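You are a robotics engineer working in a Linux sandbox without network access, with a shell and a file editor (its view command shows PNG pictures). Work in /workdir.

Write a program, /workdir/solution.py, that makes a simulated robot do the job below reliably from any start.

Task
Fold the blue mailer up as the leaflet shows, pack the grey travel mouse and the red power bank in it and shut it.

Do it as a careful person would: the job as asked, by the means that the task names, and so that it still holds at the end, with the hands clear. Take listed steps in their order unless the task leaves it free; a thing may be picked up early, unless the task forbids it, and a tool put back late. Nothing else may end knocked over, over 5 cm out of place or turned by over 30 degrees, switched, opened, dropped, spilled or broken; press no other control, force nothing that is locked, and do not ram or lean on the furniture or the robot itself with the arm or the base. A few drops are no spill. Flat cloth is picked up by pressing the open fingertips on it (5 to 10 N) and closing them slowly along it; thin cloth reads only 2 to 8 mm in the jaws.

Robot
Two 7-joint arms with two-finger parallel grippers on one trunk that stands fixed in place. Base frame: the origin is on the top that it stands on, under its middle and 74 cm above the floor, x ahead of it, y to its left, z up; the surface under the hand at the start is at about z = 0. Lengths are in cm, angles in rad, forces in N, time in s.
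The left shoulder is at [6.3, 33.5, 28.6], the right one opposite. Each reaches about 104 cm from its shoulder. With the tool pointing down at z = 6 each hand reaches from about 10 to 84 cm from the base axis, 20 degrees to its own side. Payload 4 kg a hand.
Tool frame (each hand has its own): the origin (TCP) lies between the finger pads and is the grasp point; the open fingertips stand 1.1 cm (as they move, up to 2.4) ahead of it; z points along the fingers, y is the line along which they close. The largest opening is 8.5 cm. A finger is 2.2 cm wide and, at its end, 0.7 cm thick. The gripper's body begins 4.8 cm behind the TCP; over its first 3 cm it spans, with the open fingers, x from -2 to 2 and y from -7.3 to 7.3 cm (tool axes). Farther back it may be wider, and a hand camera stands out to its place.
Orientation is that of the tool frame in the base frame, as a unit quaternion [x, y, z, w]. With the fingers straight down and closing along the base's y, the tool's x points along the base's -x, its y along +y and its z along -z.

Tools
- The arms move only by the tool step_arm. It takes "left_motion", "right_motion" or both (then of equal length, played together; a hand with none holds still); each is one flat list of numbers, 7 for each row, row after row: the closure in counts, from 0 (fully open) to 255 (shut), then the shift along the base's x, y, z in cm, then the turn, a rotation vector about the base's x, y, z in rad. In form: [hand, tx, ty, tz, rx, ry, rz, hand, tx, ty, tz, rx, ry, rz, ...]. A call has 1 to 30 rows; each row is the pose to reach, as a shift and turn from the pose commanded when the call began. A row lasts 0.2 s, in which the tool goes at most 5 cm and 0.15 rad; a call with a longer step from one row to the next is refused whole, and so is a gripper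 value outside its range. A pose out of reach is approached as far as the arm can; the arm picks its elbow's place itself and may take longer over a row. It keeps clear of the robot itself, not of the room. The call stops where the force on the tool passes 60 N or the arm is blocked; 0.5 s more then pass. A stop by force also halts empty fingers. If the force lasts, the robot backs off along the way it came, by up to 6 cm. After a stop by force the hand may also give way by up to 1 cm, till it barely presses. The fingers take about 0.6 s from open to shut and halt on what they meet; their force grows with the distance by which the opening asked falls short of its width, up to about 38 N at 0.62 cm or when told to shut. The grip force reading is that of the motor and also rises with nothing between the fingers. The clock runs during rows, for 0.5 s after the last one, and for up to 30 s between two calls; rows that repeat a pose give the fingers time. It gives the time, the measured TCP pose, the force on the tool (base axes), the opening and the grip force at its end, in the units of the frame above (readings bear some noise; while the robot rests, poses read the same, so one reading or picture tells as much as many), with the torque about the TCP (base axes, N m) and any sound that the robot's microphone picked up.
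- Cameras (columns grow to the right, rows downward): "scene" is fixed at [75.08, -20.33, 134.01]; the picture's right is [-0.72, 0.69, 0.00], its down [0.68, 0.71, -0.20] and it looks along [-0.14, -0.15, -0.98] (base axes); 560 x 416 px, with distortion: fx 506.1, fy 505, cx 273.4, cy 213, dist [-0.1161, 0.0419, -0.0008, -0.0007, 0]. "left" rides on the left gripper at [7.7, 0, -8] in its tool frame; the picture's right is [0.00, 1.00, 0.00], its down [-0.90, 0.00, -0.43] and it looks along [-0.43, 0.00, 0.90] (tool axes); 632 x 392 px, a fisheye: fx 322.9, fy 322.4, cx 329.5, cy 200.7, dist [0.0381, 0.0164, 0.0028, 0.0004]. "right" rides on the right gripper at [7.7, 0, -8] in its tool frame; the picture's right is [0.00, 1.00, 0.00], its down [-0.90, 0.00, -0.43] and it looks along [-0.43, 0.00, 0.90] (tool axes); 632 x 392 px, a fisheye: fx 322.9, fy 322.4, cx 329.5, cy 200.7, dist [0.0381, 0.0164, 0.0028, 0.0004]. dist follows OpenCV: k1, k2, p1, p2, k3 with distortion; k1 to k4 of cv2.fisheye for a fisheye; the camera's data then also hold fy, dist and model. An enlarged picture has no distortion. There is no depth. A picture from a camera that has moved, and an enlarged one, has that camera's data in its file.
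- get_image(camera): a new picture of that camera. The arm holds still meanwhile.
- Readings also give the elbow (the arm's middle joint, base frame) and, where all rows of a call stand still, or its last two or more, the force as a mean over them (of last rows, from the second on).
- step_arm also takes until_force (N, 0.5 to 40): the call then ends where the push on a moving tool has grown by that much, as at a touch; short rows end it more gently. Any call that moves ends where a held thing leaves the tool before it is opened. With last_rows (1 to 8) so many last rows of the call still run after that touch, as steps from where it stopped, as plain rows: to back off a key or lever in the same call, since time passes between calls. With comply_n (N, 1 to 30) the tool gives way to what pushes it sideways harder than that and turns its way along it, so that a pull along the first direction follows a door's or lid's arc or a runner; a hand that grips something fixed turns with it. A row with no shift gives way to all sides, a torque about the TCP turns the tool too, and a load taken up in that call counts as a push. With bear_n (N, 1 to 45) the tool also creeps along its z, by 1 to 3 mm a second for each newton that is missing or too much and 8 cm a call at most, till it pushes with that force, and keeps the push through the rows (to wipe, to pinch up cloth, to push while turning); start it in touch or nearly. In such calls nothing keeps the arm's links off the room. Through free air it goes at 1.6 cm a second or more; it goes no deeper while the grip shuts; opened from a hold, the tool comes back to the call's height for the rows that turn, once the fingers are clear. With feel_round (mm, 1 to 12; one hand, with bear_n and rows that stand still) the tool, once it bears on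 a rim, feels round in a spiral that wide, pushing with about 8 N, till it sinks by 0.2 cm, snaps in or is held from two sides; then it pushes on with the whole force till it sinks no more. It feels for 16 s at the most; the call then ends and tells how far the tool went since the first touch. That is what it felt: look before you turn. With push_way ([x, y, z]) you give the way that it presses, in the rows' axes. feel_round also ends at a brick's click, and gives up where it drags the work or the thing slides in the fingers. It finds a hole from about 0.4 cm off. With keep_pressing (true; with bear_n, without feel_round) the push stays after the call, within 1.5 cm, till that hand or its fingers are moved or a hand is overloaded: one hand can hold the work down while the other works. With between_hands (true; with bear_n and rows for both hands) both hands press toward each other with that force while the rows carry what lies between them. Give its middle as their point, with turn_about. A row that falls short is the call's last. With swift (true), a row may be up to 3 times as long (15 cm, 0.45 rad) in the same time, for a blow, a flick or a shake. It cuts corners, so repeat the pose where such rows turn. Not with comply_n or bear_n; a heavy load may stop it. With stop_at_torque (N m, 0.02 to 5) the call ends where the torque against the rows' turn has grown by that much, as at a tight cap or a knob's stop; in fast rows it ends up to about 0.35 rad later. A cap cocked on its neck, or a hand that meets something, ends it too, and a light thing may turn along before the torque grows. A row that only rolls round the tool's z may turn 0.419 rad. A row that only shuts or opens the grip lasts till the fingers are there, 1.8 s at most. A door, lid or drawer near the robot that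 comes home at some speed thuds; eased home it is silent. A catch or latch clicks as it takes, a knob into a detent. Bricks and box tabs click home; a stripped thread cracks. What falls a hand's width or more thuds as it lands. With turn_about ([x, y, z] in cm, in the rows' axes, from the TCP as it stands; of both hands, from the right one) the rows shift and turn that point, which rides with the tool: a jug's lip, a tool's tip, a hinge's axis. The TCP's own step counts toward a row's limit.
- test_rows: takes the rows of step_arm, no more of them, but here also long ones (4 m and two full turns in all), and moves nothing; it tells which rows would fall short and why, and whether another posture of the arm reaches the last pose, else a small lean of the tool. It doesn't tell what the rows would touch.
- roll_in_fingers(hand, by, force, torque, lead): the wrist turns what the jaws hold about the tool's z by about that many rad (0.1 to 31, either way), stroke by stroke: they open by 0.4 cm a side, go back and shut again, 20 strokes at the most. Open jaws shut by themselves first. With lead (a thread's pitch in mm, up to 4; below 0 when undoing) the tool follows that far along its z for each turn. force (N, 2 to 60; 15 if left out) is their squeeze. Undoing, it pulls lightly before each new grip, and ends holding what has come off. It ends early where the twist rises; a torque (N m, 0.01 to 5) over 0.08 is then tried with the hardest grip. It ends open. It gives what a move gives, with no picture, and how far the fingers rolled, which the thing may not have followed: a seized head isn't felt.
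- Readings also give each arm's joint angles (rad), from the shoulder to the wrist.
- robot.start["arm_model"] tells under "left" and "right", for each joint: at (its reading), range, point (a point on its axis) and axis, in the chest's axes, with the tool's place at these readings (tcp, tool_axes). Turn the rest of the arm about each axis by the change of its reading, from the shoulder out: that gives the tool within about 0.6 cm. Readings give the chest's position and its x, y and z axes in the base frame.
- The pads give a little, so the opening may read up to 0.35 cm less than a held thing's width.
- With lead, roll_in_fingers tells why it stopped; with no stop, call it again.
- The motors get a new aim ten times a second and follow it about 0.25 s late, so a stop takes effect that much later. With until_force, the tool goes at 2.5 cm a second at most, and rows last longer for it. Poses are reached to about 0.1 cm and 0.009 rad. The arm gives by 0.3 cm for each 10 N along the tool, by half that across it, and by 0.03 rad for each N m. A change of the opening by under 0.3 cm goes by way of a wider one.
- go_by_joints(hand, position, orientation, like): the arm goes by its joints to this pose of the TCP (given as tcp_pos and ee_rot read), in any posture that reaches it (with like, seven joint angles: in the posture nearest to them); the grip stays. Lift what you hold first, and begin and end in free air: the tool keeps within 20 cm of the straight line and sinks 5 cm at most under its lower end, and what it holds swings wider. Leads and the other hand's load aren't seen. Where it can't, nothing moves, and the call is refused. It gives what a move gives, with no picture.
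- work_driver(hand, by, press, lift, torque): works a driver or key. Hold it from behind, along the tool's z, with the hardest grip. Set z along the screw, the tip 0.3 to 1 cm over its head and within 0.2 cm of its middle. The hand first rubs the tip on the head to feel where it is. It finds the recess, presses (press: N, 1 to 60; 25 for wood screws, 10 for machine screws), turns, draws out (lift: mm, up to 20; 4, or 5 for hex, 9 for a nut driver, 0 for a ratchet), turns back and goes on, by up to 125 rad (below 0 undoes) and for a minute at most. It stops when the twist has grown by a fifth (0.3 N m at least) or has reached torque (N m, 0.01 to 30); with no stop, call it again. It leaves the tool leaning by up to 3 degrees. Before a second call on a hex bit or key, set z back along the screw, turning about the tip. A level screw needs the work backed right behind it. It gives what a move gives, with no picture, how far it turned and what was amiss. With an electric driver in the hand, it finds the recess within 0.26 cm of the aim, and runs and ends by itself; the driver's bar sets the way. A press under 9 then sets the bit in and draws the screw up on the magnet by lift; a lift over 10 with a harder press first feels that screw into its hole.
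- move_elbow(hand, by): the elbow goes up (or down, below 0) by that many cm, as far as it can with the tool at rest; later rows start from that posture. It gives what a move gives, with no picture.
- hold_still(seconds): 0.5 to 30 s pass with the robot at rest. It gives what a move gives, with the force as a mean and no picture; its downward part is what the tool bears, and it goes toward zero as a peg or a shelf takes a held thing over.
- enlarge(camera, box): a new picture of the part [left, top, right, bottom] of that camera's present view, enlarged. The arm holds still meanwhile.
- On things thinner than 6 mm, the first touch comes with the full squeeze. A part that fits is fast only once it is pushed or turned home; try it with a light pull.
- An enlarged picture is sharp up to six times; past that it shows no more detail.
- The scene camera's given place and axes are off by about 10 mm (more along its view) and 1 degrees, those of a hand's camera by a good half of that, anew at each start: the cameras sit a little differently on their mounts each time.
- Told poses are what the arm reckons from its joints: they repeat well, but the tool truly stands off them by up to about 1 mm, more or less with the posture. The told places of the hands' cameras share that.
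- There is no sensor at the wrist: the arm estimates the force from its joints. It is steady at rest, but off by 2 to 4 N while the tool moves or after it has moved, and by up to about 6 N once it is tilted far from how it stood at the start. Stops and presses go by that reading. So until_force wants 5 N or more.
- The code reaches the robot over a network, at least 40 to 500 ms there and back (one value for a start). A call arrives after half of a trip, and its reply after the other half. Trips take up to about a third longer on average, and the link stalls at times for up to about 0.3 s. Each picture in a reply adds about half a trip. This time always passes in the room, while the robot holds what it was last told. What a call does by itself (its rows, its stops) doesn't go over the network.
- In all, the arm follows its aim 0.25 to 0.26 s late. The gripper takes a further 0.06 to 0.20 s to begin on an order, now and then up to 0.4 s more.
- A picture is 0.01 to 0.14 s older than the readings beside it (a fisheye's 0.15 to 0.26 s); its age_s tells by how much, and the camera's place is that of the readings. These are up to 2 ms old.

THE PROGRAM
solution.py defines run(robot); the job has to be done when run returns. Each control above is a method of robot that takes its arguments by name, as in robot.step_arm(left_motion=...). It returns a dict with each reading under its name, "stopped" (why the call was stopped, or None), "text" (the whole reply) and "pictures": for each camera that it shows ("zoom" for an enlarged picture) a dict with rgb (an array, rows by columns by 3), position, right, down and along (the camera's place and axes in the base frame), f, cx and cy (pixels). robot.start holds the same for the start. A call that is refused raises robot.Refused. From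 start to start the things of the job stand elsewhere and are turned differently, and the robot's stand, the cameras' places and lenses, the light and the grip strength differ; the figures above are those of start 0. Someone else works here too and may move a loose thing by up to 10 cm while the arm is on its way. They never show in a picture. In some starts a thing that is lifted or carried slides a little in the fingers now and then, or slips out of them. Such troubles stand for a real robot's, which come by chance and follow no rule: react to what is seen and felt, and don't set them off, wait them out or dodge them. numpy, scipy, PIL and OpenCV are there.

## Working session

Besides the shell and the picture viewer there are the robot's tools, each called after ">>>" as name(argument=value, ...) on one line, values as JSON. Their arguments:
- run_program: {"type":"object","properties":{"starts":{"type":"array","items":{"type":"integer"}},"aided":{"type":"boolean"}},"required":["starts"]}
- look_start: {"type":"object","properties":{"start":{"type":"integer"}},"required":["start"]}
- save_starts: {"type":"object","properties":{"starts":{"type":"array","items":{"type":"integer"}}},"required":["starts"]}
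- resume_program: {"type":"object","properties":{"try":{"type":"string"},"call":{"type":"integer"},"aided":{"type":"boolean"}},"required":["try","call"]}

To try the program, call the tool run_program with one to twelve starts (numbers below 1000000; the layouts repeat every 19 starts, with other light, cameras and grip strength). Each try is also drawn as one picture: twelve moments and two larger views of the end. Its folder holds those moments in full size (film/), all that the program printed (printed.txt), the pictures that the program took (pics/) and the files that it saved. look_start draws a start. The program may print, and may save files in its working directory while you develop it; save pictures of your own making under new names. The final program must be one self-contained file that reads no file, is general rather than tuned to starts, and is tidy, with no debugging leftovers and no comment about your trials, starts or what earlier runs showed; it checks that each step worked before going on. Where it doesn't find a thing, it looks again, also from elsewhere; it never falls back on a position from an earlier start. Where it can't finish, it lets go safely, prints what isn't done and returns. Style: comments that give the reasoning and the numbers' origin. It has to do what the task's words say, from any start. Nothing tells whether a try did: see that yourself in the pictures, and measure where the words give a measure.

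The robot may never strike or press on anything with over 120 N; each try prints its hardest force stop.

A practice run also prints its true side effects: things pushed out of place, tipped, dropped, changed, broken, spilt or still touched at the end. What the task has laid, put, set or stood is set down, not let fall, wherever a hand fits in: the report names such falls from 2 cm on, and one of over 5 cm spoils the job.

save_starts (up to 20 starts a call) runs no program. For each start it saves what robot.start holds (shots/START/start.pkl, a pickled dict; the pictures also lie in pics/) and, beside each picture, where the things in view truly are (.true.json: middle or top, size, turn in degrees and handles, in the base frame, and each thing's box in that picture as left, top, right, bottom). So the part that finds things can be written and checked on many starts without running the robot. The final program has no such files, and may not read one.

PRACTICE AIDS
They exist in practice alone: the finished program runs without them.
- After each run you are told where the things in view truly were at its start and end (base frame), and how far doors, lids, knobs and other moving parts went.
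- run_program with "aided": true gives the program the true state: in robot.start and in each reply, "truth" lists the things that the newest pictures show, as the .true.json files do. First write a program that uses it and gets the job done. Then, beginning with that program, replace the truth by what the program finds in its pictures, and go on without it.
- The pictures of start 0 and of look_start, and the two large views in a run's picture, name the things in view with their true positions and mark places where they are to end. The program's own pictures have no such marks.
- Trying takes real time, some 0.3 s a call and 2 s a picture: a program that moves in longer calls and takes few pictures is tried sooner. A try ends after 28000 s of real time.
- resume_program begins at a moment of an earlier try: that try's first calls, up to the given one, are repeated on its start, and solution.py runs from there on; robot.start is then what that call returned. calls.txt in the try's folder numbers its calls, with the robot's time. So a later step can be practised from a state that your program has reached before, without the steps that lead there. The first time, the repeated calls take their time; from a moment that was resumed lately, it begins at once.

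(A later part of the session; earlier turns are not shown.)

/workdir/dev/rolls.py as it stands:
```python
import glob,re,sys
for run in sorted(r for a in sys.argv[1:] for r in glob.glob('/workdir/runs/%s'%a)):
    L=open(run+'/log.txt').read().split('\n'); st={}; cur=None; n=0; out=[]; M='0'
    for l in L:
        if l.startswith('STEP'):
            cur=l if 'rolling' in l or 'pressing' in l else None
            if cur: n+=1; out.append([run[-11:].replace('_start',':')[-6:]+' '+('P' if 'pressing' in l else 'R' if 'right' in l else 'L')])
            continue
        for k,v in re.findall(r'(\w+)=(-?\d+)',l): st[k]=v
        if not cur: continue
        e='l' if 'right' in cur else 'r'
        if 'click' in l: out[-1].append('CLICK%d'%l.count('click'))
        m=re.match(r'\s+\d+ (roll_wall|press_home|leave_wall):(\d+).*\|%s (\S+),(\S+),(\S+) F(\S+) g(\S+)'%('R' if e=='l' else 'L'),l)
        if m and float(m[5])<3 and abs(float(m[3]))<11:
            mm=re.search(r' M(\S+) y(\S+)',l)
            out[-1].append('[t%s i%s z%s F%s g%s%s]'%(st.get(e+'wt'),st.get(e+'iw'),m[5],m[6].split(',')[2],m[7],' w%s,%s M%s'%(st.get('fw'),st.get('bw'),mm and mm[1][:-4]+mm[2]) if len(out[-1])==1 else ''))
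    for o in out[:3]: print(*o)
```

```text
truly, parts that move: blue mailer tuck flap turns from 90 (shut) to 0 (open) degrees: -0 at the start, -0 to 0.3 on the way, 0.2 at the end; blue mailer right inner wall turns from 90 (shut) to 0 (open) degrees: 0 at the start, 0 to 109 on the way, 95.9 at the end; blue mailer lid turns from 90 (shut) to 0 (open) degrees: -0 at the start, -0.6 to 7.9 on the way, -0.4 at the end; blue mailer right front ear turns from 90 (shut) to 0 (open) degrees: -0 at the start, -19.4 to 162.5 on the way, 89.5 at the end; blue mailer right wall top turns from 90 (shut) to 0 (open) degrees: 0 at the start, 0 to 99.5 on the way, 83.4 at the end; blue mailer right lid wing turns from 90 (shut) to 0 (open) degrees: 0 at the start, 0 to 0.1 on the way, 0.1 at the end; blue mailer right outer wall turns from 90 (shut) to 0 (open) degrees: -0 at the start, -0.1 to 90.8 on the way, 89.6 at the end; blue mailer left lid wing turns from 90 (shut) to 0 (open) degrees: 0 at the start, 0 to 0.1 on the way, 0 at the end
Trouble while pressing the wall at the left hand home: stopped in row 3 (left hand): the force on the tool passed its limit at 60 N (the readings are from after the stop).
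stopped for practice

start 24: the program ran to its end; ended at 358 s after 166 calls; force stops 0; side effects: none; picture: runs/061_start24/film.png
truly, at the start (base frame, cm): blue mailer middle [58.2, -37.2, 0.2], turned 127.0 degrees; grey travel mouse middle [59.5, -62.0, 1.1], turned 2.0 degrees; blue mailer inside top [57.9, -37.5, 0.3], turned 127.0 degrees; red power bank middle [22.9, -41.5, 0.9], turned 129.0 degrees; blue mailer lid middle [43.9, -48.1, 0.2], turned to -0.0 degrees (shut 90.0, open 0.0); blue mailer right lid wing middle [37.2, -39.4, 0.2], turned to 0.0 degrees (shut 90.0, open 0.0); blue mailer back wall middle [51.0, -42.7, 0.2], turned to -0.0 degrees (shut 90.0, open 0.0); blue mailer right back ear middle [43.7, -33.0, 0.2], turned to 0.0 degrees (shut 90.0, open 0.0); blue mailer tuck flap middle [37.1, -53.3, 0.2], turned to -0.0 degrees (shut 90.0, open 0.0); blue mailer right inner wall middle [46.1, -21.4, 0.2], turned to 0.0 degrees (shut 90.0, open 0.0); blue mailer left lid wing middle [50.6, -56.9, 0.2], turned to 0.0 degrees (shut 90.0, open 0.0); blue mailer left back ear middle [58.5, -52.3, 0.2], turned to 0.0 degrees (shut 90.0, open 0.0); blue mailer right outer wall middle [50.3, -26.9, 0.2], turned to -0.0 degrees (shut 90.0, open 0.0); blue mailer right wall top middle [48.2, -24.1, 0.2], turned to 0.0 degrees (shut 90.0, open 0.0); dishcloth middle [15.9, 5.5, 1.6], its own corners [[14.9, -0.6, 0.2], [6.7, 1.9, 0.1], [20.9, 16.9, 0.1], [30.6, 0.1, 0.1]], 33% lying open; leaflet middle [35.0, -74.2, 13.3], turned 135.0 degrees
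truly, at the end (base frame, cm): blue mailer middle [45.8, -22.5, 0.2], turned 96.0 degrees; grey travel mouse middle [59.5, -62.0, 1.1], turned 2.0 degrees; blue mailer inside top [45.4, -22.5, 0.3], turned 96.0 degrees; red power bank middle [22.9, -41.5, 0.9], turned 129.0 degrees; blue mailer left lid wing middle [40.9, -34.1, 12.3], turned to 0.0 degrees (shut 90.0, open 0.0); blue mailer right lid wing middle [38.7, -12.1, 12.3], turned to 0.0 degrees (shut 90.0, open 0.0); blue mailer right wall top middle [44.9, -13.0, 6.5], turned to 81.9 degrees (shut 90.0, open 0.0); blue mailer left wall top middle [46.8, -32.0, 6.5], turned to 84.6 degrees (shut 90.0, open 0.0); blue mailer tuck flap middle [39.7, -23.1, 20.7], turned to 0.1 degrees (shut 90.0, open 0.0); blue mailer right outer wall middle [44.8, -12.7, 3.3], turned to 89.6 degrees (shut 90.0, open 0.0); blue mailer left outer wall middle [46.8, -32.3, 3.3], turned to 89.6 degrees (shut 90.0, open 0.0); blue mailer left front ear middle [50.1, -31.6, 3.2], turned to 89.5 degrees (shut 90.0, open 0.0); blue mailer right inner wall middle [44.9, -13.4, 3.5], turned to 97.4 degrees (shut 90.0, open 0.0); blue mailer left inner wall middle [46.7, -31.6, 3.4], turned to 94.7 degrees (shut 90.0, open 0.0); blue mailer lid middle [39.8, -23.1, 12.2], turned to -0.6 degrees (shut 90.0, open 0.0); blue mailer front wall middle [51.8, -21.9, 3.3], turned to 88.8 degrees (shut 90.0, open 0.0)
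truly, parts that move: blue mailer lid turns from 90 (shut) to 0 (open) degrees: -0 at the start, -0.7 to 9 on the way, -0.6 at the end; blue mailer right lid wing turns from 90 (shut) to 0 (open) degrees: 0 at the start, 0 to 0 on the way, 0 at the end; blue mailer back wall turns from 90 (shut) to 0 (open) degrees: -0 at the start, -0.3 to 144.5 on the way, 89.7 at the end; blue mailer right back ear turns from 90 (shut) to 0 (open) degrees: 0 at the start, -16.2 to 164.8 on the way, 89.5 at the end; blue mailer tuck flap turns from 90 (shut) to 0 (open) degrees: -0 at the start, -0 to 0.1 on the way, 0.1 at the end; blue mailer right inner wall turns from 90 (shut) to 0 (open) degrees: 0 at the start, 0 to 107.8 on the way, 97.4 at the end; blue mailer left lid wing turns from 90 (shut) to 0 (open) degrees: 0 at the start, 0 to 0 on the way, 0 at the end; blue mailer left back ear turns from 90 (shut) to 0 (open) degrees: 0 at the start, -16 to 163.9 on the way, 89.5 at the end
stopped for practice
```

```bash
cd /workdir; cd runs; python3 ../dev/rolls.py '061_start*' 2>&1 | cut -c1-220 | head -80; grep "^STEP\|^LOOK\|^FIND\|>>" 061_start45/log.txt | cut -c1-220 | tail -40
```

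```text
061:21 R [t99 i56 z2.4 F4 g2.9 w91,88 M0.3,-0.2-1] [t71 i109 z1.4 F7 g0.9] CLICK2
061:21 L [t100 i50 z2.9 F5 g2.9 w89,90 MNone] [t71 i109 z1.7 F7 g0.9] CLICK2 [t80 i100 z1.9 F-2 g0.9]
061:23 R [t98 i56 z2.5 F-0 g2.9 w91,86 M0.3,-0.2+0] [t71 i109 z1.6 F6 g0.9] CLICK2
061:23 L [t100 i50 z2.8 F4 g2.9 w90,89 MNone] [t71 i109 z1.8 F8 g0.9] [t77 i103 z1.8 F-7 g0.9]
061:23 P [t80 i100 z1.5 F-2 g0.9 w90,89 M-0.0,-0.3-0] CLICK2 [t83 i96 z0.3 F1 g1.9]
061:24 R [t99 i54 z2.6 F2 g2.9 w91,90 MNone] [t71 i109 z1.6 F8 g0.9] CLICK2
061:24 L [t99 i52 z2.6 F0 g3.2 w89,90 MNone] [t72 i108 z1.9 F11 g0.9] CLICK2
061:42 R [t99 i55 z2.5 F4 g3.0 w90,86 M0.3,-0.1+1] [t78 i103 z1.4 F8 g0.9] CLICK2
061:42 L [t72 i108 z1.4 F7 g0.9 w87,89 MNone] [t78 i102 z1.6 F-4 g0.9] CLICK2
061:44 R [t99 i53 z2.5 F3 g2.9 w90,88 MNone] [t71 i109 z1.5 F8 g0.9] CLICK2
061:44 L [t99 i51 z2.7 F4 g2.9 w90,88 MNone] [t72 i108 z1.7 F6 g1.0] CLICK2
061:45 R [t15 i85 z2.7 F7 g5.6 w73,57 M-0.3,-0.6-3]
061:45 R [t17 i101 z2.7 F10 g6.0 w74,60 M-1.1,-1.0-0]
061:46 R [t99 i51 z2.7 F4 g3.0 w91,88 MNone] [t72 i101 z1.6 F6 g1.5] [t72 i110 z1.6 F5 g0.9] CLICK2
061:46 L [t99 i51 z2.7 F5 g2.9 w90,90 MNone] [t71 i109 z1.6 F6 g0.9] CLICK2
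061:47 R [t98 i54 z2.6 F-1 g2.9 w90,88 MNone] [t71 i109 z1.7 F8 g0.9] CLICK2
061:47 L [t90 i65 z2.4 F2 g2.9 w84,88 MNone] [t69 i111 z1.4 F2 g0.9] [t74 i106 z1.7 F-2 g0.9]
061:47 P [t77 i103 z1.6 F-1 g0.9 w84,88 M0.0,-0.3+0] CLICK2
061:52 R [t99 i54 z2.5 F3 g2.9 w90,89 MNone] [t73 i108 z1.6 F7 g0.9] CLICK2
061:52 L [t91 i60 z2.5 F2 g3.2 w84,88 M0.1,-0.0+2] [t72 i108 z2.0 F16 g1.0] CLICK2
061:54 R [t99 i56 z2.6 F2 g2.9 w92,89 M0.3,-0.0-0] [t75 i97 z1.6 F7 g1.7] [t71 i109 z1.5 F4 g0.9] CLICK2
061:54 L [t99 i53 z2.6 F3 g2.8 w91,90 MNone] [t82 i86 z1.8 F8 g2.0] [t70 i110 z1.6 F6 g0.9] CLICK2
061:55 R [t99 i54 z2.7 F3 g2.8 w89,88 MNone] [t71 i109 z1.8 F13 g0.9] CLICK2
061:55 L [t99 i50 z2.8 F3 g3.0 w89,88 MNone] [t77 i104 z1.9 F12 g0.9] CLICK2
061:56 R [t99 i54 z2.5 F2 g2.8 w90,87 MNone] [t72 i109 z1.5 F9 g0.9] CLICK2
061:56 L [t100 i52 z2.8 F4 g2.8 w90,89 MNone] [t70 i110 z1.7 F9 g0.9] CLICK2
STEP call 0 t0 elbow 0: finding the mailer
FIND 9 grey travel mouse 0.9s 58.8,-65.1 y163 true 59.1,-65.5,1.1 y164 t0
FIND 9 red power bank 1.0s 28.1,-25.2 y127 true 27.9,-25.2,0.9 y128 t0
STEP call 9 t12 elbow -18: sliding the mailer to the table's edge
LOOK 18 [[155, 155], [168, 168], [143, 142]] 0.2s err 0.04,0.09 y-0.3 
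STEP call 18 t34 elbow -16: folding the front wall
    >> right hand out of reach, approached as far as the arm can: row 1
LOOK 33 [[158, 157], [161, 160], [152, 152]] 0.3s err 0.02,0.04 y-0.4 
STEP call 33 t62 elbow -12: folding the back wall
    >> stopped in row 3 (left hand): the held thing left the tool; the commanded pose is now the measured one
LOOK 54 [[188, 185], [187, 169], [188, 167]] 0.2s err -0.00,-0.08 y-0.3 
STEP call 54 t113 elbow -12: turning the mailer to the arms
LOOK 63 [[195, 189], [180, 163], [183, 168]] 0.4s err 0.02,-0.14 y-0.4 
STEP call 63 t130 elbow -9: folding the ears at the right hand
LOOK 77 [[190, 183], [172, 157], [183, 162]] 0.5s err -0.04,-0.09 y-0.2 
STEP call 77 t165 elbow -14: folding the ears at the left hand
    >> stopped in row 3 (right hand): the held thing left the tool; the commanded pose is now the measured one
LOOK 92 [[195, 192], [176, 158], [172, 148]] 0.2s err -0.11,-0.09 y-0.2 lfe 86/80
STEP call 92 t203 elbow -12: raising the outer wall at the left hand
LOOK 105 [[205, 202], [168, 159], [187, 160]] 0.2s err -0.08,-0.04 y-0.2 rbe 88/83 lfe 86/80
STEP call 105 t230 elbow -9: raising the outer wall at the right hand
LOOK 118 [[203, 201], [177, 170], [170, 141]] 0.3s err -0.15,0.02 y-0.4 rbe 87/82 lfe 87/80
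STEP call 118 t257 elbow -17: rolling the inner wall at the right hand
LOOK 127 [[147, 147], [35, 27], [152, 120]] 0.4s err -0.13,0.08 y-0.5 row 35/23
    >> stopped in row 2 (right hand): the held thing left the tool; the commanded pose is now the measured one
    >> stopped in row 11 (right hand): the held thing left the tool; the commanded pose is now the measured one
LOOK 143 [[193, 185], [182, 165], [171, 144]] 0.6s err 0.04,-0.06 y0.2 lfe 87/80 lwt 28/10 liw 29/49
STEP call 143 t301 elbow -14: rolling the inner wall at the right hand
LOOK 152 [[142, 83], [36, 14], [152, 78]] 1.0s NOT SEEN
LOOK 165 [[199, 187], [181, 150], [155, 144]] 0.4s err -0.11,0.02 y-0.3 rbe 68/64 rfe 84/80 lfe 88/80 lwt 31/10 liw 38/60
STEP call 165 t343 elbow -15: folding the ears at the left hand
    >> stopped in row 3 (right hand): the force on the tool passed its limit at 67 N (the readings are from after the stop); the commanded pose is now the measured one
LOOK 172 [[202, 193], [184, 163], [154, 145]] 0.3s err -0.06,0.10 y-0.2 rbe 69/64 rfe 85/80 lwt 30/10 liw 40/60
STEP call 172 t355 elbow -7: folding the ears at the left hand
    >> stopped in row 2 (right hand): the force on the tool passed its limit at 66 N (the readings are from after the stop); the commanded pose is now the measured one
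LOOK 179 [[194, 184], [185, 152], [159, 157]] 0.3s err -0.03,0.03 y0.0 fw 73/87 bw 73/86 rbe 69/64 rfe 85/80 lwt 28/10 liw 42/60
STEP call 179 t367 elbow -8: folding the ears at the left hand
```

```bash
cd /workdir; cat src/f_fold.py
```

```text
# ------------------------------------------------------------------------------- folding

# Creases spring back to about half of the angle that they were bent to, so each is overbent.
# Past 135 degrees a long wall's ears meet the side flaps and splay. From 147 on they no longer
# bear the front wall, which has no lid to stiffen it, and it would snap down.
WALL_OVERBEND, EAR_OVERBEND, TUCK_OVERBEND = {-1: 145, 1: 148}, 165, 110

# Places for the work, as x along the table's edge, y in from it, and heading against it. Both
# arms reach them with room in their joints. In the first, the right hand gets under the lid
# from the side. In the second, the mailer's ends face the two arms.
BACK_FOLD_PLACE, WORK_PLACE = (-47, 11, -12), (-48, 15.5, -40)


def outer_face(fold, name, x, y, axes):
    """The pose in which shut fingertips (2.2 by 1.4 cm) touch a panel's outer face."""
    normal = placed(fold)[name][0][:, 2]
    depth = CARD / 2 + 1.1 * abs(normal @ axes[:, 0]) + 0.7 * abs(normal @ axes[:, 1])
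    return spot(fold, name, x, y) - normal * depth, axes, 0


def pushing(name, angle, x, y, axes):
    """The same for a panel that hangs on the floor and stands at `angle`."""
    return outer_face({name: angle}, name, x, y, axes)


def astride(s, height, gap):
    """The fingers straight down on either side of an end wall, the outer one touching it."""
    return vec(s * (10.05 - max(gap, 1) / 2), 0, height), leaning(0, X, -Y), gap


class Folder:
    """The steps of the leaflet. Each begins and ends with both hands clear of the mailer."""

    def __init__(self, robot):
        self.hands = Hands(robot)
        self.eyes = Eyes(robot, self.hands)
        self.move = self.hands.move
        self.box = self.table = None
        self.fold = dict.fromkeys(CREASES, 0.0)
        self.work_place = WORK_PLACE
        self.latched, self.silent = set(), set()    # the ends that stand; those whose tabs weren't heard
        self.ears_due, self.lifted = set(ENDS), set()   # the ends whose ears want folding; whose flap was raised
        self.creased = set()                        # the lid's flaps, once they were seen to keep their angle

    # ---- looking

    def place(self, box):
        self.box = self.hands.frame = box

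    def on_table(self, x, y, heading):
        return Frame(self.table.outward((x, y, 0)), self.table.yaw + heading)

    def lies_at(self, x, y, heading):
        wanted = self.on_table(x, y, heading)
        return np.linalg.norm(self.box.origin - wanted.origin) < 3.5 and abs(wrapped(self.box.yaw - wanted.yaw)) < 8

    def vantage(self, s):
        """Where a hand waits, with its camera on the mailer."""
        if self.fold['wall', 1] > 25:
            return vec(s * 19, -3, 22), leaning(32, s * X, -Y), 4
        if s > 0:
            return vec(20, -2, 22), leaning(35, X, -X), 4
        return vec(-5, 14, 25), leaning(15, Y, -Y), 4

    def rolled_vantage(self, s, roll):
        """The vantage pose, with the camera rolled from the side away from the arm's shoulder."""
        tip, axes, _ = self.vantage(s)
        away = (tip - self.box.inward(self.hands.arms[s].shoulder)) * (1, 1, 0)
        return tip, pointing(axes[:, 2], rot(Z, roll) @ away), FULL

    def look(self, expected=None, stand_back=True):
        """Measure the mailer; `expected` holds the angles that the last step should have left.

        Without `stand_back` the hands stay at their work, and may hide too much for a measure.
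        """
        expected = expected or {}
        self.fold.update(expected)
        for s in self.latched:
            self.fold.update({**UPRIGHT, ('ear', s, 1): 90, ('ear', s, -1): 90,
                              ('outer', s): 90, ('top', s): 82, ('inner', s): 98})
        known = [name for name in CREASES for s in self.latched
                 if name in UPRIGHT or name[:2] in (('ear', s), ('outer', s), ('top', s), ('inner', s))]
        known += self.creased
        for attempt in range(3 if stand_back else 1):
            if stand_back:
                self.hands.settle({s: backed(self.vantage(s), 5 * attempt) for s in ENDS})
            views = self.eyes.all_views(self.box.outward((0, 4, 4)))
            seen = self.eyes.read_mailer(views, self.box, self.fold, set(expected) - set(known), known)
            if seen:
                self.place(seen[0])
                self.fold = seen[1]
                return
        if stand_back:
            raise Trouble('the mailer is not to be made out in the pictures')

    def survey(self):
        """Find the blank and the table's edge, and true up the cameras on the blank's outline."""
        eyes, outline = self.eyes, self.eyes.outline
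        spread = np.r_[10, 10, 10, np.zeros(len(CREASES))]
        views = [eyes.view(camera, picture) for camera, picture in self.hands.now.get('pictures', {}).items()]
        views = views or [eyes.take(camera) for camera in eyes.fixes]
        state = outline.find_blank(views)
        state, tally = outline.fit(views, state, spread, eyes.fixes, calibrate=True)
        if tally[:, 1].sum() < 100:
            raise Trouble('the flat mailer is not to be seen')
        self.place(Frame(state[:2], state[2]))
        # Only views rolled against each other tell a camera's own offset from the blank's place.
        for s in ENDS:
            self.hands.travel(s, self.rolled_vantage(s, -55))
        near = eyes.all_views(self.box.outward((0, 8, 0)), 40)
        self.move({s: [self.rolled_vantage(s, 35)] for s in ENDS}, turn=0.14)
        near += eyes.all_views(self.box.outward((0, 8, 0)), 40)
        state, tally = outline.fit(near, state, spread, eyes.fixes, calibrate=True)
        if np.any(tally[:, 1] + 10 < 0.75 * tally[:, 0]):
            raise Trouble('the views of the flat mailer disagree')
        self.place(Frame(state[:2], state[2]))
        self.table = find_table_edge(near, self.box)
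        if self.table is None:
            raise Trouble("the table's edge is not to be seen")
        return near + views[:1]

    # ---- holding

    def pinch_front(self, s, lean=25):
        """Take the front wall between the fingers of hand s; gives the grip's pose."""
        # The arms don't reach a wall that leans far out; the jaws stand it up a little as they shut.
        self.fold['wall', -1] = np.clip(70, self.fold['wall', -1], self.fold['wall', -1] + 10)
        wall = placed(self.fold)['wall', -1][0]
        grip = (spot(self.fold, ('wall', -1), s * 3.5, -9.25),
                pointing(wall @ rot(Z, s * lean) @ Y, wall @ (-s * X)), 0)
        self.move({s: [raised(backed(grip, 6, 4), 6), backed(grip, 5, 4), backed(grip, 0, 4), grip, grip]})
        self.check_card(s, 'the fingers missed the front wall')
        return grip

    def check_card(self, s, complaint):
        if not CARD - 0.18 < self.hands.opening(s) < CARD + 0.3:
            raise Trouble(complaint)

    def release_front(self, s, grip):
        self.move({s: [backed(grip, 0, 4), backed(grip, 0, 4), backed(grip, 5, 4), raised(backed(grip, 6, 4), 6)]})

    def carry(self, pose, place):
        """Bring the mailer, which the left hand holds in `pose`, over a new place."""
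        self.move({1: [pose]}, step=1, carrying=True)
        self.place(self.on_table(*place))
        try:
            self.move({1: [pose]}, step=1.5, turn=0.05, carrying=True)
            self.check_card(1, 'the mailer slipped out of the fingers')
        except Trouble:
            # It lies under the hand, wherever that has got to.
            tcp, axes = self.hands.measured(1)
            yaw = bearing((axes @ pose[1].T)[:, 0])
            self.place(Frame(tcp + axes[:, 2] * tip_ahead(0) - rot(Z, yaw) @ pose[0], yaw))
            raise

    def hold_floor(self, s):
        """Hand s presses the floor down from its end; gives the way off."""
        hold = (vec(s * 4, -0.5, -0.2), leaning(28, s * X, -s * X), 4)
        above = (vec(s * 12, -0.5, 14), hold[1], 4)
        self.move({s: [above, raised(hold, 4)]})
        self.move({s: [hold]}, step=0.7)
        return [raised(hold, 1.7), above]

    def hold_end(self, s):
        """Hand s pinches its rolled wall. It leans to the front, out of the lid wing's way."""
        grip = (vec(s * 9.5, -2.5, 3), leaning(20, -Y, -Y), 0)
        beside = (vec(s * 16, -5, 14), leaning(20, s * X - Y, -Y), 3.5)
        self.move({s: [beside, backed(grip, 6, 3.5), backed(grip, 0, 3.5), grip, grip, backed(grip, -0.4)]})
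        if self.hands.opening(s) < 0.5:
            raise Trouble('the fingers missed the end wall')
        return [grip, backed(grip, 0, 3), backed(grip, 0, 3), backed(grip, 6, 3), beside]

    def overbend(self, s, name, x, y, axes):
        """Bend a long wall to WALL_OVERBEND. The arm gives under the load, so it is asked for more."""
        def felt():
            tip, held, _ = self.hands.pose(s, measured=True)
            return min(np.arange(100, 170, 0.5), key=lambda angle: abs(
                (pushing(name, angle, x, y, held)[0] - tip) @ placed({name: angle})[name][0][:, 2]))

        asked = wanted = WALL_OVERBEND[name[1]]
        for _ in range(4):
            self.move({s: [pushing(name, asked, x, y, axes)]}, step=0.5)
            short = wanted - felt()
            if short < 1.5 or np.linalg.norm(self.hands.force(s)) > 28:
                break
            asked += min(1.5 * short, 8)

    # ---- step 2 of the leaflet: the long walls

    def overhang(self):
        """How far the point at which a finger gets under the front wall is beyond the table."""
        return -self.table.inward(self.box.outward((5, -11, 0)))[1]

    def at_edge(self):
        """Whether the front wall can be got at: over the edge, and within the left arm's reach."""
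        return (self.overhang() > 2.2 and self.table.inward(self.box.origin)[0] > -64
                and -3 < wrapped(self.box.yaw - self.table.yaw) < 15)

    def slide_to_edge(self):
        """No finger gets under flat card, so its front wall is pushed out over the table's edge.

        A fingertip stands behind each side flap, next to the back ear: the two steer the blank.
        """
        start = self.box
        heading = np.clip(wrapped(start.yaw - self.table.yaw), 2, 10)
        x, y, _ = self.table.inward(start.origin)
        end = self.on_table(max(x, -61), min(y, -3.5 - (rot(Z, heading) @ vec(5, -11, 0))[1]), heading)
        # Leaning toward the left arm's side, so that both reach; the tips' low edges skim the table.
        touch = {1: (vec(17.0, 6.25, 1.1 * sin(30) - 0.08), leaning(30, X, -X), 0),
                 -1: (vec(-15.9, 7.1, 0.7 * sin(15) - 0.08), leaning(15, X, -Y), 0)}
        behind = {s: (pose[0] + vec(s * 0.5, 0.9, 0), pose[1], 0) for s, pose in touch.items()}
        self.move({s: [raised(behind[s], 10), raised(behind[s], 1.5)] for s in ENDS})
        self.move({s: [behind[s]] for s in ENDS}, step=0.5)
        count = math.ceil((np.linalg.norm(end.origin - start.origin) + 0.3 * abs(wrapped(end.yaw - start.yaw))) / 0.8)
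        ways = {s: [touch[s]] for s in ENDS}
        for t in np.arange(1, count + 1) / count:
            there = Frame(start.origin + t * (end.origin - start.origin), start.yaw + t * wrapped(end.yaw - start.yaw))
            for s, (tip, axes, _) in touch.items():
                ways[s].append((start.inward(there.outward(tip)), start.axes.T @ there.axes @ axes, 0))
        self.move(ways, step=1.5)
        self.place(end)
        self.move({s: [raised(behind[s], 1), raised(behind[s], 10)] for s in ENDS})
        self.look()

    def fold_front(self):
        """The right hand holds the floor down; the left comes up under the front wall."""
        wall = ('wall', -1)
        hold = (vec(3, 3.5, -0.1), leaning(30, Y, -Y), FULL)
        low, high = (pointing(-vec(0.67, -0.74 * sin(deg), 0.74 * cos(deg)), -X) for deg in (42, 30))
        self.move({-1: [raised(hold, 4)], 1: [(vec(7, -17, 13), high, 0)]})
        self.move({-1: [hold]}, step=0.5)
        self.move({1: [(vec(5, -16, -3), low, 0)]})
        self.move({1: [(vec(5, y, z), low, 0) for y, z in ((-11.3, -2.9), (-11, 0), (-10.3, 1.5), (-9, 2.8), (-7, 3.8))]
                   + [pushing(wall, angle, 5, -10.6, high) for angle in (100, 120, 140)]}, step=0.7)
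        self.overbend(1, wall, 5, -10.6, high)
        self.move({1: [pushing(wall, angle, 5, -10.6, high) for angle in range(140, 59, -20)]
                   + [(vec(5, -13, 4), low, 0)]}, step=1.5)
        self.move({-1: [raised(hold, 12)], 1: [(vec(8, -14, 14), high, 0)]})
        self.look({wall: 80, ('ear', 1, -1): -12, ('ear', -1, -1): -12})

    def fold_back(self):
        """The left hand lifts the blank by its front wall, so that the right gets under the lid."""
        wall, hinge = ('wall', 1), vec(0, -WALL_Y, 0)
        level = leaning(80, rot(Z, 5) @ -X, -Y)
        # The folded crease is soft: under the blank's weight it opens to about 28 degrees, and to
        # less once it is tired. Holding the wall lower than that keeps the lid's end up.
        low = np.clip(0.6 * self.fold['wall', -1] - 28, 10, 20)
        grip = self.pinch_front(1, lean=35)

        def tipped(angle, height):
            return raised(swung(grip, hinge, X, self.fold['wall', -1] - angle), height)

        # 8 cm up, the blank passes over whatever lies flat on the table.
        self.carry(tipped(low, 8), BACK_FOLD_PLACE)
        self.move({-1: [(vec(-13, 25.5, 22), leaning(35, -X, -Y), 0), (vec(-12, 25.5, 10), leaning(65, -X, -Y), 0)]})
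        self.move({-1: [(vec(-11, 25.5, 5.7), level, 0), (vec(-5, 25.5, 5.7), level, 0)]})
        self.move({1: [tipped(*how) for how in ((35, 3), (50, 1.5), (70, 0.5), (93, 0))]},
                  step=0.7, carrying=True)
        self.check_card(1, 'the mailer slipped out of the fingers')
        self.release_front(1, tipped(93, 0))
        # Then it holds the right side flap down, which the lid doesn't sweep over.
        hold = (vec(14.7, 1.3, 0.1), leaning(50, X, -X), 6)
        above = (vec(17, 0, 14), leaning(40, X, -X), 6)
        self.move({1: [above, raised(hold, 5)]})
        self.move({1: [hold]}, step=0.5)
        self.move({-1: [pushing(wall, angle, -5, 25.5, level) for angle in (30, 45, 60)]
                   + [pushing(wall, angle, -4.5, 25.5, leaning(lean, -X, -Y))
                      for angle, lean in ((75, 75), (90, 70), (105, 65))]}, step=1.5)
        # The finger slides down to the wall itself, or the lid's crease would bend instead.
        steep = leaning(55, rot(Z, -30) @ -X, rot(Z, -30) @ -Y)
        self.move({-1: [pushing(wall, 118, -4, 24, steep), pushing(wall, 122, -4, 11, steep)]}, step=1.5)
        self.move({-1: [pushing(wall, angle, -4, 11, steep) for angle in (130, 140)]}, step=0.7)
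        self.overbend(-1, wall, -4, 11, steep)
        self.move({-1: [pushing(wall, 140, -4, 11, steep), pushing(wall, 122, -4, 11, steep),
                        pushing(wall, 110, -6, 16, steep), (vec(-14, 11, 12), steep, 0),
                        (vec(-22, 9, 14), steep, 0)]}, step=1.5)
< truncated lines 277-306 >
...            # The fingertip comes down outside the ear, however its wall leans; a front ear may splay by 2.5 cm.
                first, out = -15 if e < 0 else 0, WALL_Y + 5.2 * cos(wall) + (5.5 if e < 0 else 3)
                way = [(vec(s * x, e * y, z), axes, 0) for x, y, z in ((19, 3, 9), (18.5, out, 7), (13.5, out, 2))]
            self.move({s: way})
            self.move({s: [at(angle) for angle in range(first, EAR_OVERBEND + 1, 15)]}, step=1)
            self.move({s: [at(140), at(115), at(90), (vec(s * 15, e * 3, 3), axes, 0),
                           (vec(s * 22, 0, 9), axes, 0)]}, step=1.5)
        self.move({-s: let_go}, step=2)
        self.ears_due.discard(s)
        self.lifted.discard(s)
        self.look({('ear', s, 1): 83, ('ear', s, -1): 83})

    # ---- step 4: the outer walls

    @staticmethod
    def raising(s, angles):
        """Poses that push a side flap up. The fingers stay near its end till it is steep: lower
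        down, its end would catch on the knuckle and bend the inner wall the wrong way."""
        return [pushing(('outer', s), angle, s * np.interp(angle, (65, 78, 86, 92), (20.5, 19, 18, 17)), 0,
                        leaning(min(70, 25 + 1.5 * angle), s * X, -Y)) for angle in angles]

    def raise_flap(self, s):
        """The other hand tips the mailer by its front wall, so that hand s gets under its flap."""
        axes = leaning(50, s * X, -Y)
        self.move({s: [(vec(s * 26, 0, 16), axes, 0), (vec(s * 26, 0, 1.2), axes, 0)]})
        grip, far = self.pinch_front(-s), vec(-s * END_X, 0, 0)
        self.move({-s: [swung(grip, far, Y, -s * 3), swung(raised(grip, 0.7), far, Y, -s * 6)]}, step=1)
        self.move({s: [(vec(s * 20.8, 0, 1.2), axes, 0)]}, step=1.5)
        self.move({-s: [raised(grip, -0.5)]}, step=0.7)
        self.move({s: self.raising(s, (18, 30, 45, 65, 78, 86, 92))}, step=1)
        self.move({s: self.raising(s, (78, 65, 45, 28)) + [(vec(s * 25, 0, 5), leaning(65, s * X, -Y), 0)]}, step=1.5)
        self.move({s: [(vec(s * 26, 0, 17), axes, 0)], -s: [grip]})
        self.release_front(-s, grip)
        self.lifted.add(s)
        self.look({('outer', s): 42})

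    # ---- step 5: the inner walls

    def press_ears(self, s):
        """Hand s presses its two ears down. That stands both long walls up, and pins the mailer.

        An ear meets the floor with its wall at 92 degrees, where the lid's wing is in the way of the
        wall that is rolled. So the back finger lets its ear back to about 88. Gives the way off.
        """
        def on_ears(wall, depth):
            _, y, z = spot({('wall', 1): wall, ('ear', 1, 1): 90}, ('ear', 1, 1), 13.6, 10.93)
            return vec(s * 9.8, 0, z - depth), leaning(np.interp(wall, (78, 92), (0, 9)), -Y, -s * X), 2 * (y - 0.7)

        wall = float(np.clip((self.fold['wall', 1] + self.fold['wall', -1]) / 2, 60, 85))
        self.move({s: [on_ears(wall, -11), on_ears(wall, -3), on_ears(wall, -0.6)]}, step=2)
        self.move({s: [on_ears(wall, -0.6)] * 6}, bear_n=10)
        self.move({s: [on_ears(angle, np.interp(angle, (78, 92), (0.3, 0.6)))
                       for angle in (*np.linspace(wall, 92, 5)[1:], 92)]}, step=0.5)
        self.move({s: [self.hands.pose(s)] * 4}, bear_n=20)

        def ease(share):
            tip, axes, gap = self.hands.pose(s)
            self.move({s: [(tip + share * vec(0, 0.3, 0.15), rot(X, 5 * share) @ axes, gap + 0.6 * share)] * 5},
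                      bear_n=20, keep_pressing=True)

        ease(1)
        ease(1)
        self.look({('wall', -1): 90, ('wall', 1): 88}, stand_back=False)
        if self.fold['wall', 1] > 91:
            ease(0.5)
        # On both ears, the fingertips stand 4.2 cm high.
        if self.hands.pose(s, measured=True)[0][2] < 3.85:
            raise Trouble('an ear slipped from under the fingers')
        return [raised(self.hands.pose(s), 6), on_ears(92, -12)]

    def ease_front(self, s):
        """Hand s, which presses its ears down, lets the front wall back by about 4 degrees.

        The inner wall fits between the long walls only if they lean in by less than 2 degrees. The
        front finger rises by 0.5 cm, of which 0.2 only unload it; the back one hardly moves.
        """
        tip, axes, gap = self.hands.pose(s, measured=True)
        short = 0.3
        for _ in range(7):
            self.move({s: [(self.hands.pose(s)[0] + Z * max(short, 0.15), rot(X, -4.5) @ axes, gap)] * 2})
            short = tip[2] + 0.3 - self.hands.pose(s, measured=True)[0][2]
            if short < 0.06:
                break

    def roll_wall(self, s):
        """Hand s stands its flap up and rolls the inner wall over the ears till the tabs click in."""
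        def rolling(top, inner, out, lean):
            # One finger keeps the outer wall upright; the other pushes the inner wall, `out` cm
            # from its crease. Starting near the crease makes the top's crease give first.
            fold = {('outer', s): 90, ('top', s): top, ('inner', s): inner}
            finger = spot(fold, ('inner', s), s * (INNER_X + out), 0, 0)
            gap = max(1.2, (10.05 - s * finger[0]) / cos(lean))
            return finger + gap / 2 * vec(s * cos(lean), 0, -sin(lean)), leaning(lean, s * X, -Y), gap

        def spanning(outer):
            finger = spot({('outer', s): outer}, ('outer', s), s * (END_X + 4.7), 0, -0.3)
            return finger + 4 * vec(-s * cos(60), 0, sin(60)), leaning(60, s * X, -Y), 8

        first = -s not in self.latched
        let_go = self.press_ears(-s) if first else self.hold_end(-s)
        if self.fold['outer', s] < 15:
            self.ears_due.add(s)
            self.move({-s: let_go})
            raise Trouble('an ear holds the side flap down')
        parts = [((5, 0, 1.8, 72), (30, 0, 1.8, 65)), ((60, 0, 2, 55), (85, 5, 2.8, 40)),
                 ((95, 20, 3.3, 20), (95, 35, 4, 5), (92, 52, 4.3, 0), (90, 65, 4.4, 0))]
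        axes = leaning(50, s * X, -Y)
        if self.fold['top', s] + self.fold['inner', s] < 45:
            self.move({s: [(vec(s * 26, 0, 16), axes, 0), (vec(s * 26, 0, 1.2), axes, 0)]})
            self.move({s: [(vec(s * 21.5, 0, 1.2), axes, 0)] + self.raising(s, (18, 30, 45, 65, 78, 86))}, step=1)
        else:
            # An inner wall that is bent already is taken between the open fingers. Its crease is
            # soft by now, so the finger bears right on it to turn the top over.
            self.move({s: [(vec(s * 26, 0, 16), axes, 0), (vec(s * 25, 0, 5), leaning(65, s * X, -Y), 0)]})
            self.move({s: [raised(spanning(15), 1.5)] + [spanning(angle) for angle in (30, 45, 60, 75, 88)]}, step=1)
            parts = [((45, 40, 1.5, 60), (65, 50, 0.9, 58)), ((80, 55, 0.6, 56), (100, 60, 0.5, 55), (100, 60, 0.5, 55),
                                                              (92, 60, 2.2, 32), (90, 62, 3.6, 12), (90, 65, 4.4, 0))]
        self.fold.update({('outer', s): 50, ('top', s): 20, ('inner', s): 20})
        for part in parts:
            if first and part is parts[-1]:
                self.ease_front(-s)
            self.move({s: [rolling(*how) for how in part]}, step=0.5)
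            # The creases take up to 6 N. More, and the mailer is about to be shoved away.
            force = self.hands.force(s)
            if s * force[0] > 8.5 or force[2] > 25 or self.hands.opening(s) > self.hands.gap[s] + 1:
                raise Trouble('the inner wall jammed')
        # Squeezed by the tips, deep down, the tabs slide along the floor; a drag then seats them.
        both = self.hands.clicks + 2
        self.move({s: [astride(s, 1.3, gap) for gap in (2.9, 2.4, 1.9, 1.4, 0, 0, 0)]})
        if self.hands.opening(s) > 1.3:
            self.move({s: [astride(s, 1.3, 0)] * 4 + [astride(s, 1.6, 2.4)] * 2 + [astride(s, 1.3, 0)] * 6})
        if self.hands.opening(s) > 1.8:
            raise Trouble('the inner wall jammed')
        if self.hands.clicks < both:
            self.drag(s)
        if self.hands.clicks < both:
            self.move({s: [astride(s, 1.3, 0), astride(s, 1.3, 1.4), astride(s, 1.3, 1.4)] + [astride(s, 2, 1.4)]
                       + [astride(s, 2, 0)] * 3}, step=1)
            self.drag(s)
        held = self.hands.clicks >= both
        self.leave_wall(s, press=held)
        self.move({-s: let_go})
        self.look({('outer', s): 90, ('top', s): 80, ('inner', s): 100} if held
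                  else {('outer', s): 65, ('top', s): 50, ('inner', s): 65})
        # A wall that its tabs don't hold springs back to under 65 degrees.
        if self.fold['outer', s] > 76:
            self.latched.add(s)
            if self.hands.clicks < both:
                self.silent.add(s)
        else:
            self.fold.update({('top', s): 45, ('inner', s): 45})

    def drag(self, s):
        """Hand s, which squeezes its end wall, goes down it. The pads slip at 25 to 55 N, by the
        grip's strength; till they do, the arm gives by 0.04 cm a newton."""
        clicks, height = self.hands.clicks, self.hands.pose(s)[0][2] - 1.6
        for _ in range(3):
            self.move({s: [astride(s, height, 0)]}, step=0.3)
            further = min(height + 0.9, 0.035 * (52 - np.linalg.norm(self.hands.force(s))))
            if further < 0.15 or self.hands.clicks >= clicks + 2 and height < 0:
                break
            height -= further

    def leave_wall(self, s, press):
        """Hand s lets go of its end wall, and maybe presses the wall's top down with its fingertips."""
        self.move({s: [astride(s, 1, 0), astride(s, 1, 3), astride(s, 1, 3), astride(s, 8, 3 if press else 5)]})
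        if press:
            self.move({s: [astride(s, 8, 0), astride(s, 8, 0), astride(s, WALL_TOP + 0.4, 0)]})
            self.move({s: [astride(s, WALL_TOP - 0.8, 0)]}, step=0.3)
        gap = self.hands.gap[s]
        self.move({s: [astride(s, 10, gap), (vec(s * 13, -3, 16), leaning(10, s * X, -Y), max(gap, 2.5))]})

    def press_home(self, s):
        """The tabs of a wall that stands, but didn't click, are only partly in: it is dragged and pressed again."""
        self.silent.discard(s)
        _, axes, _ = astride(s, 0, 0)
        self.move({s: [(vec(s * 13, -3, 16), leaning(10, s * X, -Y), 3.5), (vec(s * 9.5, 0, 9), axes, 3.5),
                       (vec(s * 9.5, 0, 1.6), axes, 3.5)] + [astride(s, 1.6, 0)] * 4})
        self.drag(s)
        self.leave_wall(s, press=True)
        self.latched.discard(s)
        self.look({('outer', s): 90, ('top', s): 80, ('inner', s): 100})
        if self.fold['outer', s] > 76:
            self.latched.add(s)

    # ---- step 6: the lid's flaps

    def crease_tuck(self):
        """The left hand pinches the tuck flap from the side and turns it over."""
        def grip(angle, gap=0):
            fold = {**UPRIGHT, 'tuck': angle}
            flap = placed(fold)['tuck'][0]
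            return spot(fold, 'tuck', 5.0, 26.3), pointing(flap @ rot(Z, 8) @ -X, flap @ -Y), gap

        let_go, now = self.hold_end(-1), max(0.0, self.fold['tuck'])
        self.move({1: [backed(grip(now, 4), 15)]})
        self.move({1: [grip(now, 4), grip(now), grip(now)]})
        self.move({1: [grip(angle) for angle in np.linspace(now, TUCK_OVERBEND, 12)]}, step=1)
        self.move({1: [grip(angle) for angle in (95, 80, 65, 55)]
                   + [grip(55, 3), grip(55, 3), backed(grip(55, 3), 15)]}, step=2)
        self.move({-1: let_go})
        self.look({'tuck': 55})
        if 35 < self.fold['tuck'] < 75:
            self.creased.add('tuck')

    def crease_wing(self, s):
        """One open finger of hand s sweeps the wing round while the other backs the lid; then both
        press it flat. Let back slowly, it stays square to the lid."""
        wing, axes = ('wing', s), leaning(68, s * X, Z)

        def sweeping(angle, out=3.8):
            finger = spot({**UPRIGHT, wing: angle}, wing, s * (WING_X + out), 17.4, 0) + Y * 0.7 * max(0, cos(angle))
            gap = max(WALL_Y + CARD / 2 - finger[1], 0 if angle > 90 else 4.2)
            return finger + vec(s * 0.4 * sin(angle), gap / 2, 0), axes, gap

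        let_go, (tip, _, gap) = self.hold_end(-s), sweeping(0)
        self.move({s: [(vec(s * 19, 3, 15), axes, gap), (vec(s * 17, 10, 13), axes, gap), (tip + 1.5 * Y, axes, gap)]})
        self.move({s: [sweeping(angle) for angle in range(0, 166, 15)]}, step=0.7)
        self.move({s: [(sweeping(180)[0] * (1, 0, 1) + Y * 5.8, axes, 0)] * 4})
        self.move({s: [sweeping(angle, 4.2) for angle in (165, 150, 135, 120, 110, 100, 95, 90, 85, 80)]}, step=0.5)
        tip, _, gap = sweeping(80)
        self.move({s: [backed((tip - 0.5 * Y, axes, gap + 1), 12)]})
        self.move({-s: let_go})
        self.look({wing: 90})
        if self.fold[wing] > 80:
            self.creased.add(wing)

    # ---- step 7: the lid

    def shut_lid(self):
        """A fingertip of the right hand leads the tuck flap in behind the front wall, and the lid
        and its wings follow. The left hand stands behind the box, so that it can't slide away."""
        def leading(lid, tuck, lean=0, gap=6.5, behind=0.0):
            # At first the flap meets the fingertip's outer edge, later its pad's, 0.7 cm farther in.
            edge = 0.7 if lid + tuck < 90 else 0
            finger = spot({**UPRIGHT, 'lid': lid, 'tuck': tuck}, 'tuck', 0, TUCK_Y + 2.9 + edge, 0)
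            finger += Y * (behind + edge)
            return finger + vec(0, cos(lean), sin(lean)) * gap / 2, leaning(lean, -Y, -X), gap

        def pressing(lid, gap, lean=0):
            finger = spot({**UPRIGHT, 'lid': lid}, 'lid', 0, TUCK_Y - 5, 0)
            return finger - vec(0, cos(lean), sin(lean)) * gap / 2, leaning(lean, -Y, -X), gap

        # Leaning like this, both fingertips are level with the back wall and the lid clears the hand.
        axes = pointing(vec(-0.54, -0.54, -0.64), vec(-0.35, 0.84, -0.41))
        stop = [(vec(14, 8, 30), axes, 5), (vec(10, 14, 25), axes, 5), (vec(0, 11, 3.6), axes, 5), (vec(0, 7.2, 3.6), axes, 5)]
        self.creased.discard('tuck')
        self.hands.travel(1, stop[0], 30)
        self.move({1: stop[1:]})
        lid = max(0.0, self.fold['lid'])
        start = leading(lid, min(45, self.fold['tuck']))
        self.move({-1: [(vec(-16, 2, 27), start[1], start[2]), raised(start, 4), raised(start, 0.5)]})
        self.move({-1: [leading(max(lid, angle), tuck) for angle, tuck
                        in ((0, 50), (0, 65), (5, 75), (12, 78), (20, 82), (33, 92))]}, step=0.7)
        self.move({-1: [leading(43, 105, 5, 6, 0.3)]
                   + [leading(lid, tuck, 10, 5.5, 0.7) for lid, tuck in ((52, 122), (60, 118), (67, 113))]
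                   + [pressing(70, 5.2, 8), pressing(73, 6.5), pressing(80, 7), pressing(86, 7)]}, step=0.5)
        self.move({-1: [pressing(96, 7)]}, step=0.3)
        self.move({-1: [raised(pressing(90, 7), 6)]}, step=1)
        self.move({1: [stop[2], stop[1]], -1: [(vec(-12, -2, 22), start[1], 7)]})
        self.look({'lid': 90, 'tuck': 90})
```

```bash
cd /workdir; sed -n 275,308p src/f_fold.py; ls runs/061_start45 | tr '\n' ' ' | cut -c1-1500; awk '/^STEP call 118/,/^LOOK 127/' runs/061_start45/log.txt | cut -c1-330
```

```text
                        pushing(wall, 110, -6, 16, steep), (vec(-14, 11, 12), steep, 0),
                        (vec(-22, 9, 14), steep, 0)]}, step=1.5)
        self.move({1: [raised(hold, 5), above]})
        self.look({wall: 72})

    def turn_to_arms(self):
        # Leaning, the hand would brush a lid wing that is folded already.
        grip = self.pinch_front(1, lean=25 if self.fold['wing', 1] < 45 else 3)
        self.carry(raised(grip, 2.5), self.work_place)
        self.move({1: [grip]}, step=1)
        self.release_front(1, grip)
        self.look()

    # ---- step 3: the ears

    def fold_ears(self, s):
        """Hand s sweeps its two ears round, nearly flat onto their walls; the other holds the mailer."""
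        axes = leaning(50, s * X, -Y)
        let_go = self.hold_end(-s) if -s in self.latched else self.hold_floor(-s)
        self.move({s: [(vec(s * 22, 0, 13), axes, 0)]})
        for e in (1, -1):
            # Until an end wall holds them, the long walls rest at under 80 degrees.
            ear, wall = ('ear', s, e), min(self.fold['wall', e], 90 if self.latched else 80)

            def at(angle):
                return outer_face({('wall', e): wall, ear: angle}, ear, s * 13.2, e * 7.8, axes)

            if self.fold['outer', s] > 15:
                # From the side, the knuckle would meet the raised flap's edge; from above, it bends it down.
                first, way = 45, [raised(at(45), 9), at(45)]
            else:
                # The fingertip comes down outside the ear, however its wall leans; a front ear may splay by 2.5 cm.
                first, out = -15 if e < 0 else 0, WALL_Y + 5.2 * cos(wall) + (5.5 if e < 0 else 3)
                way = [(vec(s * x, e * y, z), axes, 0) for x, y, z in ((19, 3, 9), (18.5, out, 7), (13.5, out, 2))]
calls.txt film film.png find_009.pkl log.txt look_018.pkl look_033.pkl look_054.pkl look_063.pkl look_077.pkl look_092.pkl look_105.pkl look_118.pkl look_127.pkl look_143.pkl look_152.pkl look_165.pkl look_172.pkl look_179.pkl mark_000.pkl mark_009.pkl mark_018.pkl mark_033.pkl mark_054.pkl mark_063.pkl mark_077.pkl mark_092.pkl mark_105.pkl mark_118.pkl mark_143.pkl mark_165.pkl mark_172.pkl mark_179.pkl pics printed.txt snap_006.png snap_010.png snap_011.png snap_012.png snap_013.png snap_014.png snap_019.png snap_021.png snap_022.png snap_024.png snap_025.png snap_026.png snap_027.png snap_028.png snap_029.png snap_030.png snap_034.png snap_035.png snap_036.png snap_037.png snap_038.png snap_039.png snap_040.png snap_041.png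 snap_042.png snap_043.png snap_044.png snap_045.png snap_046.png snap_047.png snap_048.png snap_050.png snap_051.png snap_055.png snap_056.png snap_057.png snap_058.png snap_059.png snap_060.png snap_064.png snap_065.png snap_066.png snap_067.png snap_068.png snap_069.png snap_070.png snap_071.png snap_072.png snap_073.png snap_074.png snap_078.png snap_079.png snap_080.png snap_081.png snap_082.png snap_083.png snap_084.png snap_085.png snap_086.png snap_088.png snap_089.png snap_093.png snap_094.png snap_095.png snap_096.png snap_097.png snap_098.png snap_099.png snap_100.png snap_101.png snap_102.png snap_106.png snap_107.png snap_108.png snap_109.png snap_110.png snap_111.png snap_112.png snap_113.png snap_114.png snap_115.png snap_119.png snap_120
STEP call 118 t257 elbow -17: rolling the inner wall at the right hand
  119 press_ears:11  |L 9.8,-0.0,7.1 F0,0,0 g7.0 s15 r55
  120 press_ears:12 bw=67 fw=75 |L 9.7,-0.1,6.3 F1,-0,6 g7.1 s15 r56
  121 press_ears:13 bw=72 lfe=86 row=18 rwt=1 fw=90 |L 9.8,0.1,4.2 F-0,1,5 g2.2 s19 r48
  122 press_ears:15 bw=72 row=15 |L 9.8,0.1,3.6 F2,-0,17 g2.4 s19 r49
  123 ease:2 bw=60 row=19 |L 9.6,0.5,3.8 F3,4,20 g2.8 s21 r44
  124 ease:2 bw=53 row=23 |L 9.6,0.9,4.2 F6,6,23 g3.2 s23 r38
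LOOK 127 [[147, 147], [35, 27], [152, 120]] 0.4s err -0.13,0.08 y-0.5 row 35/23
```

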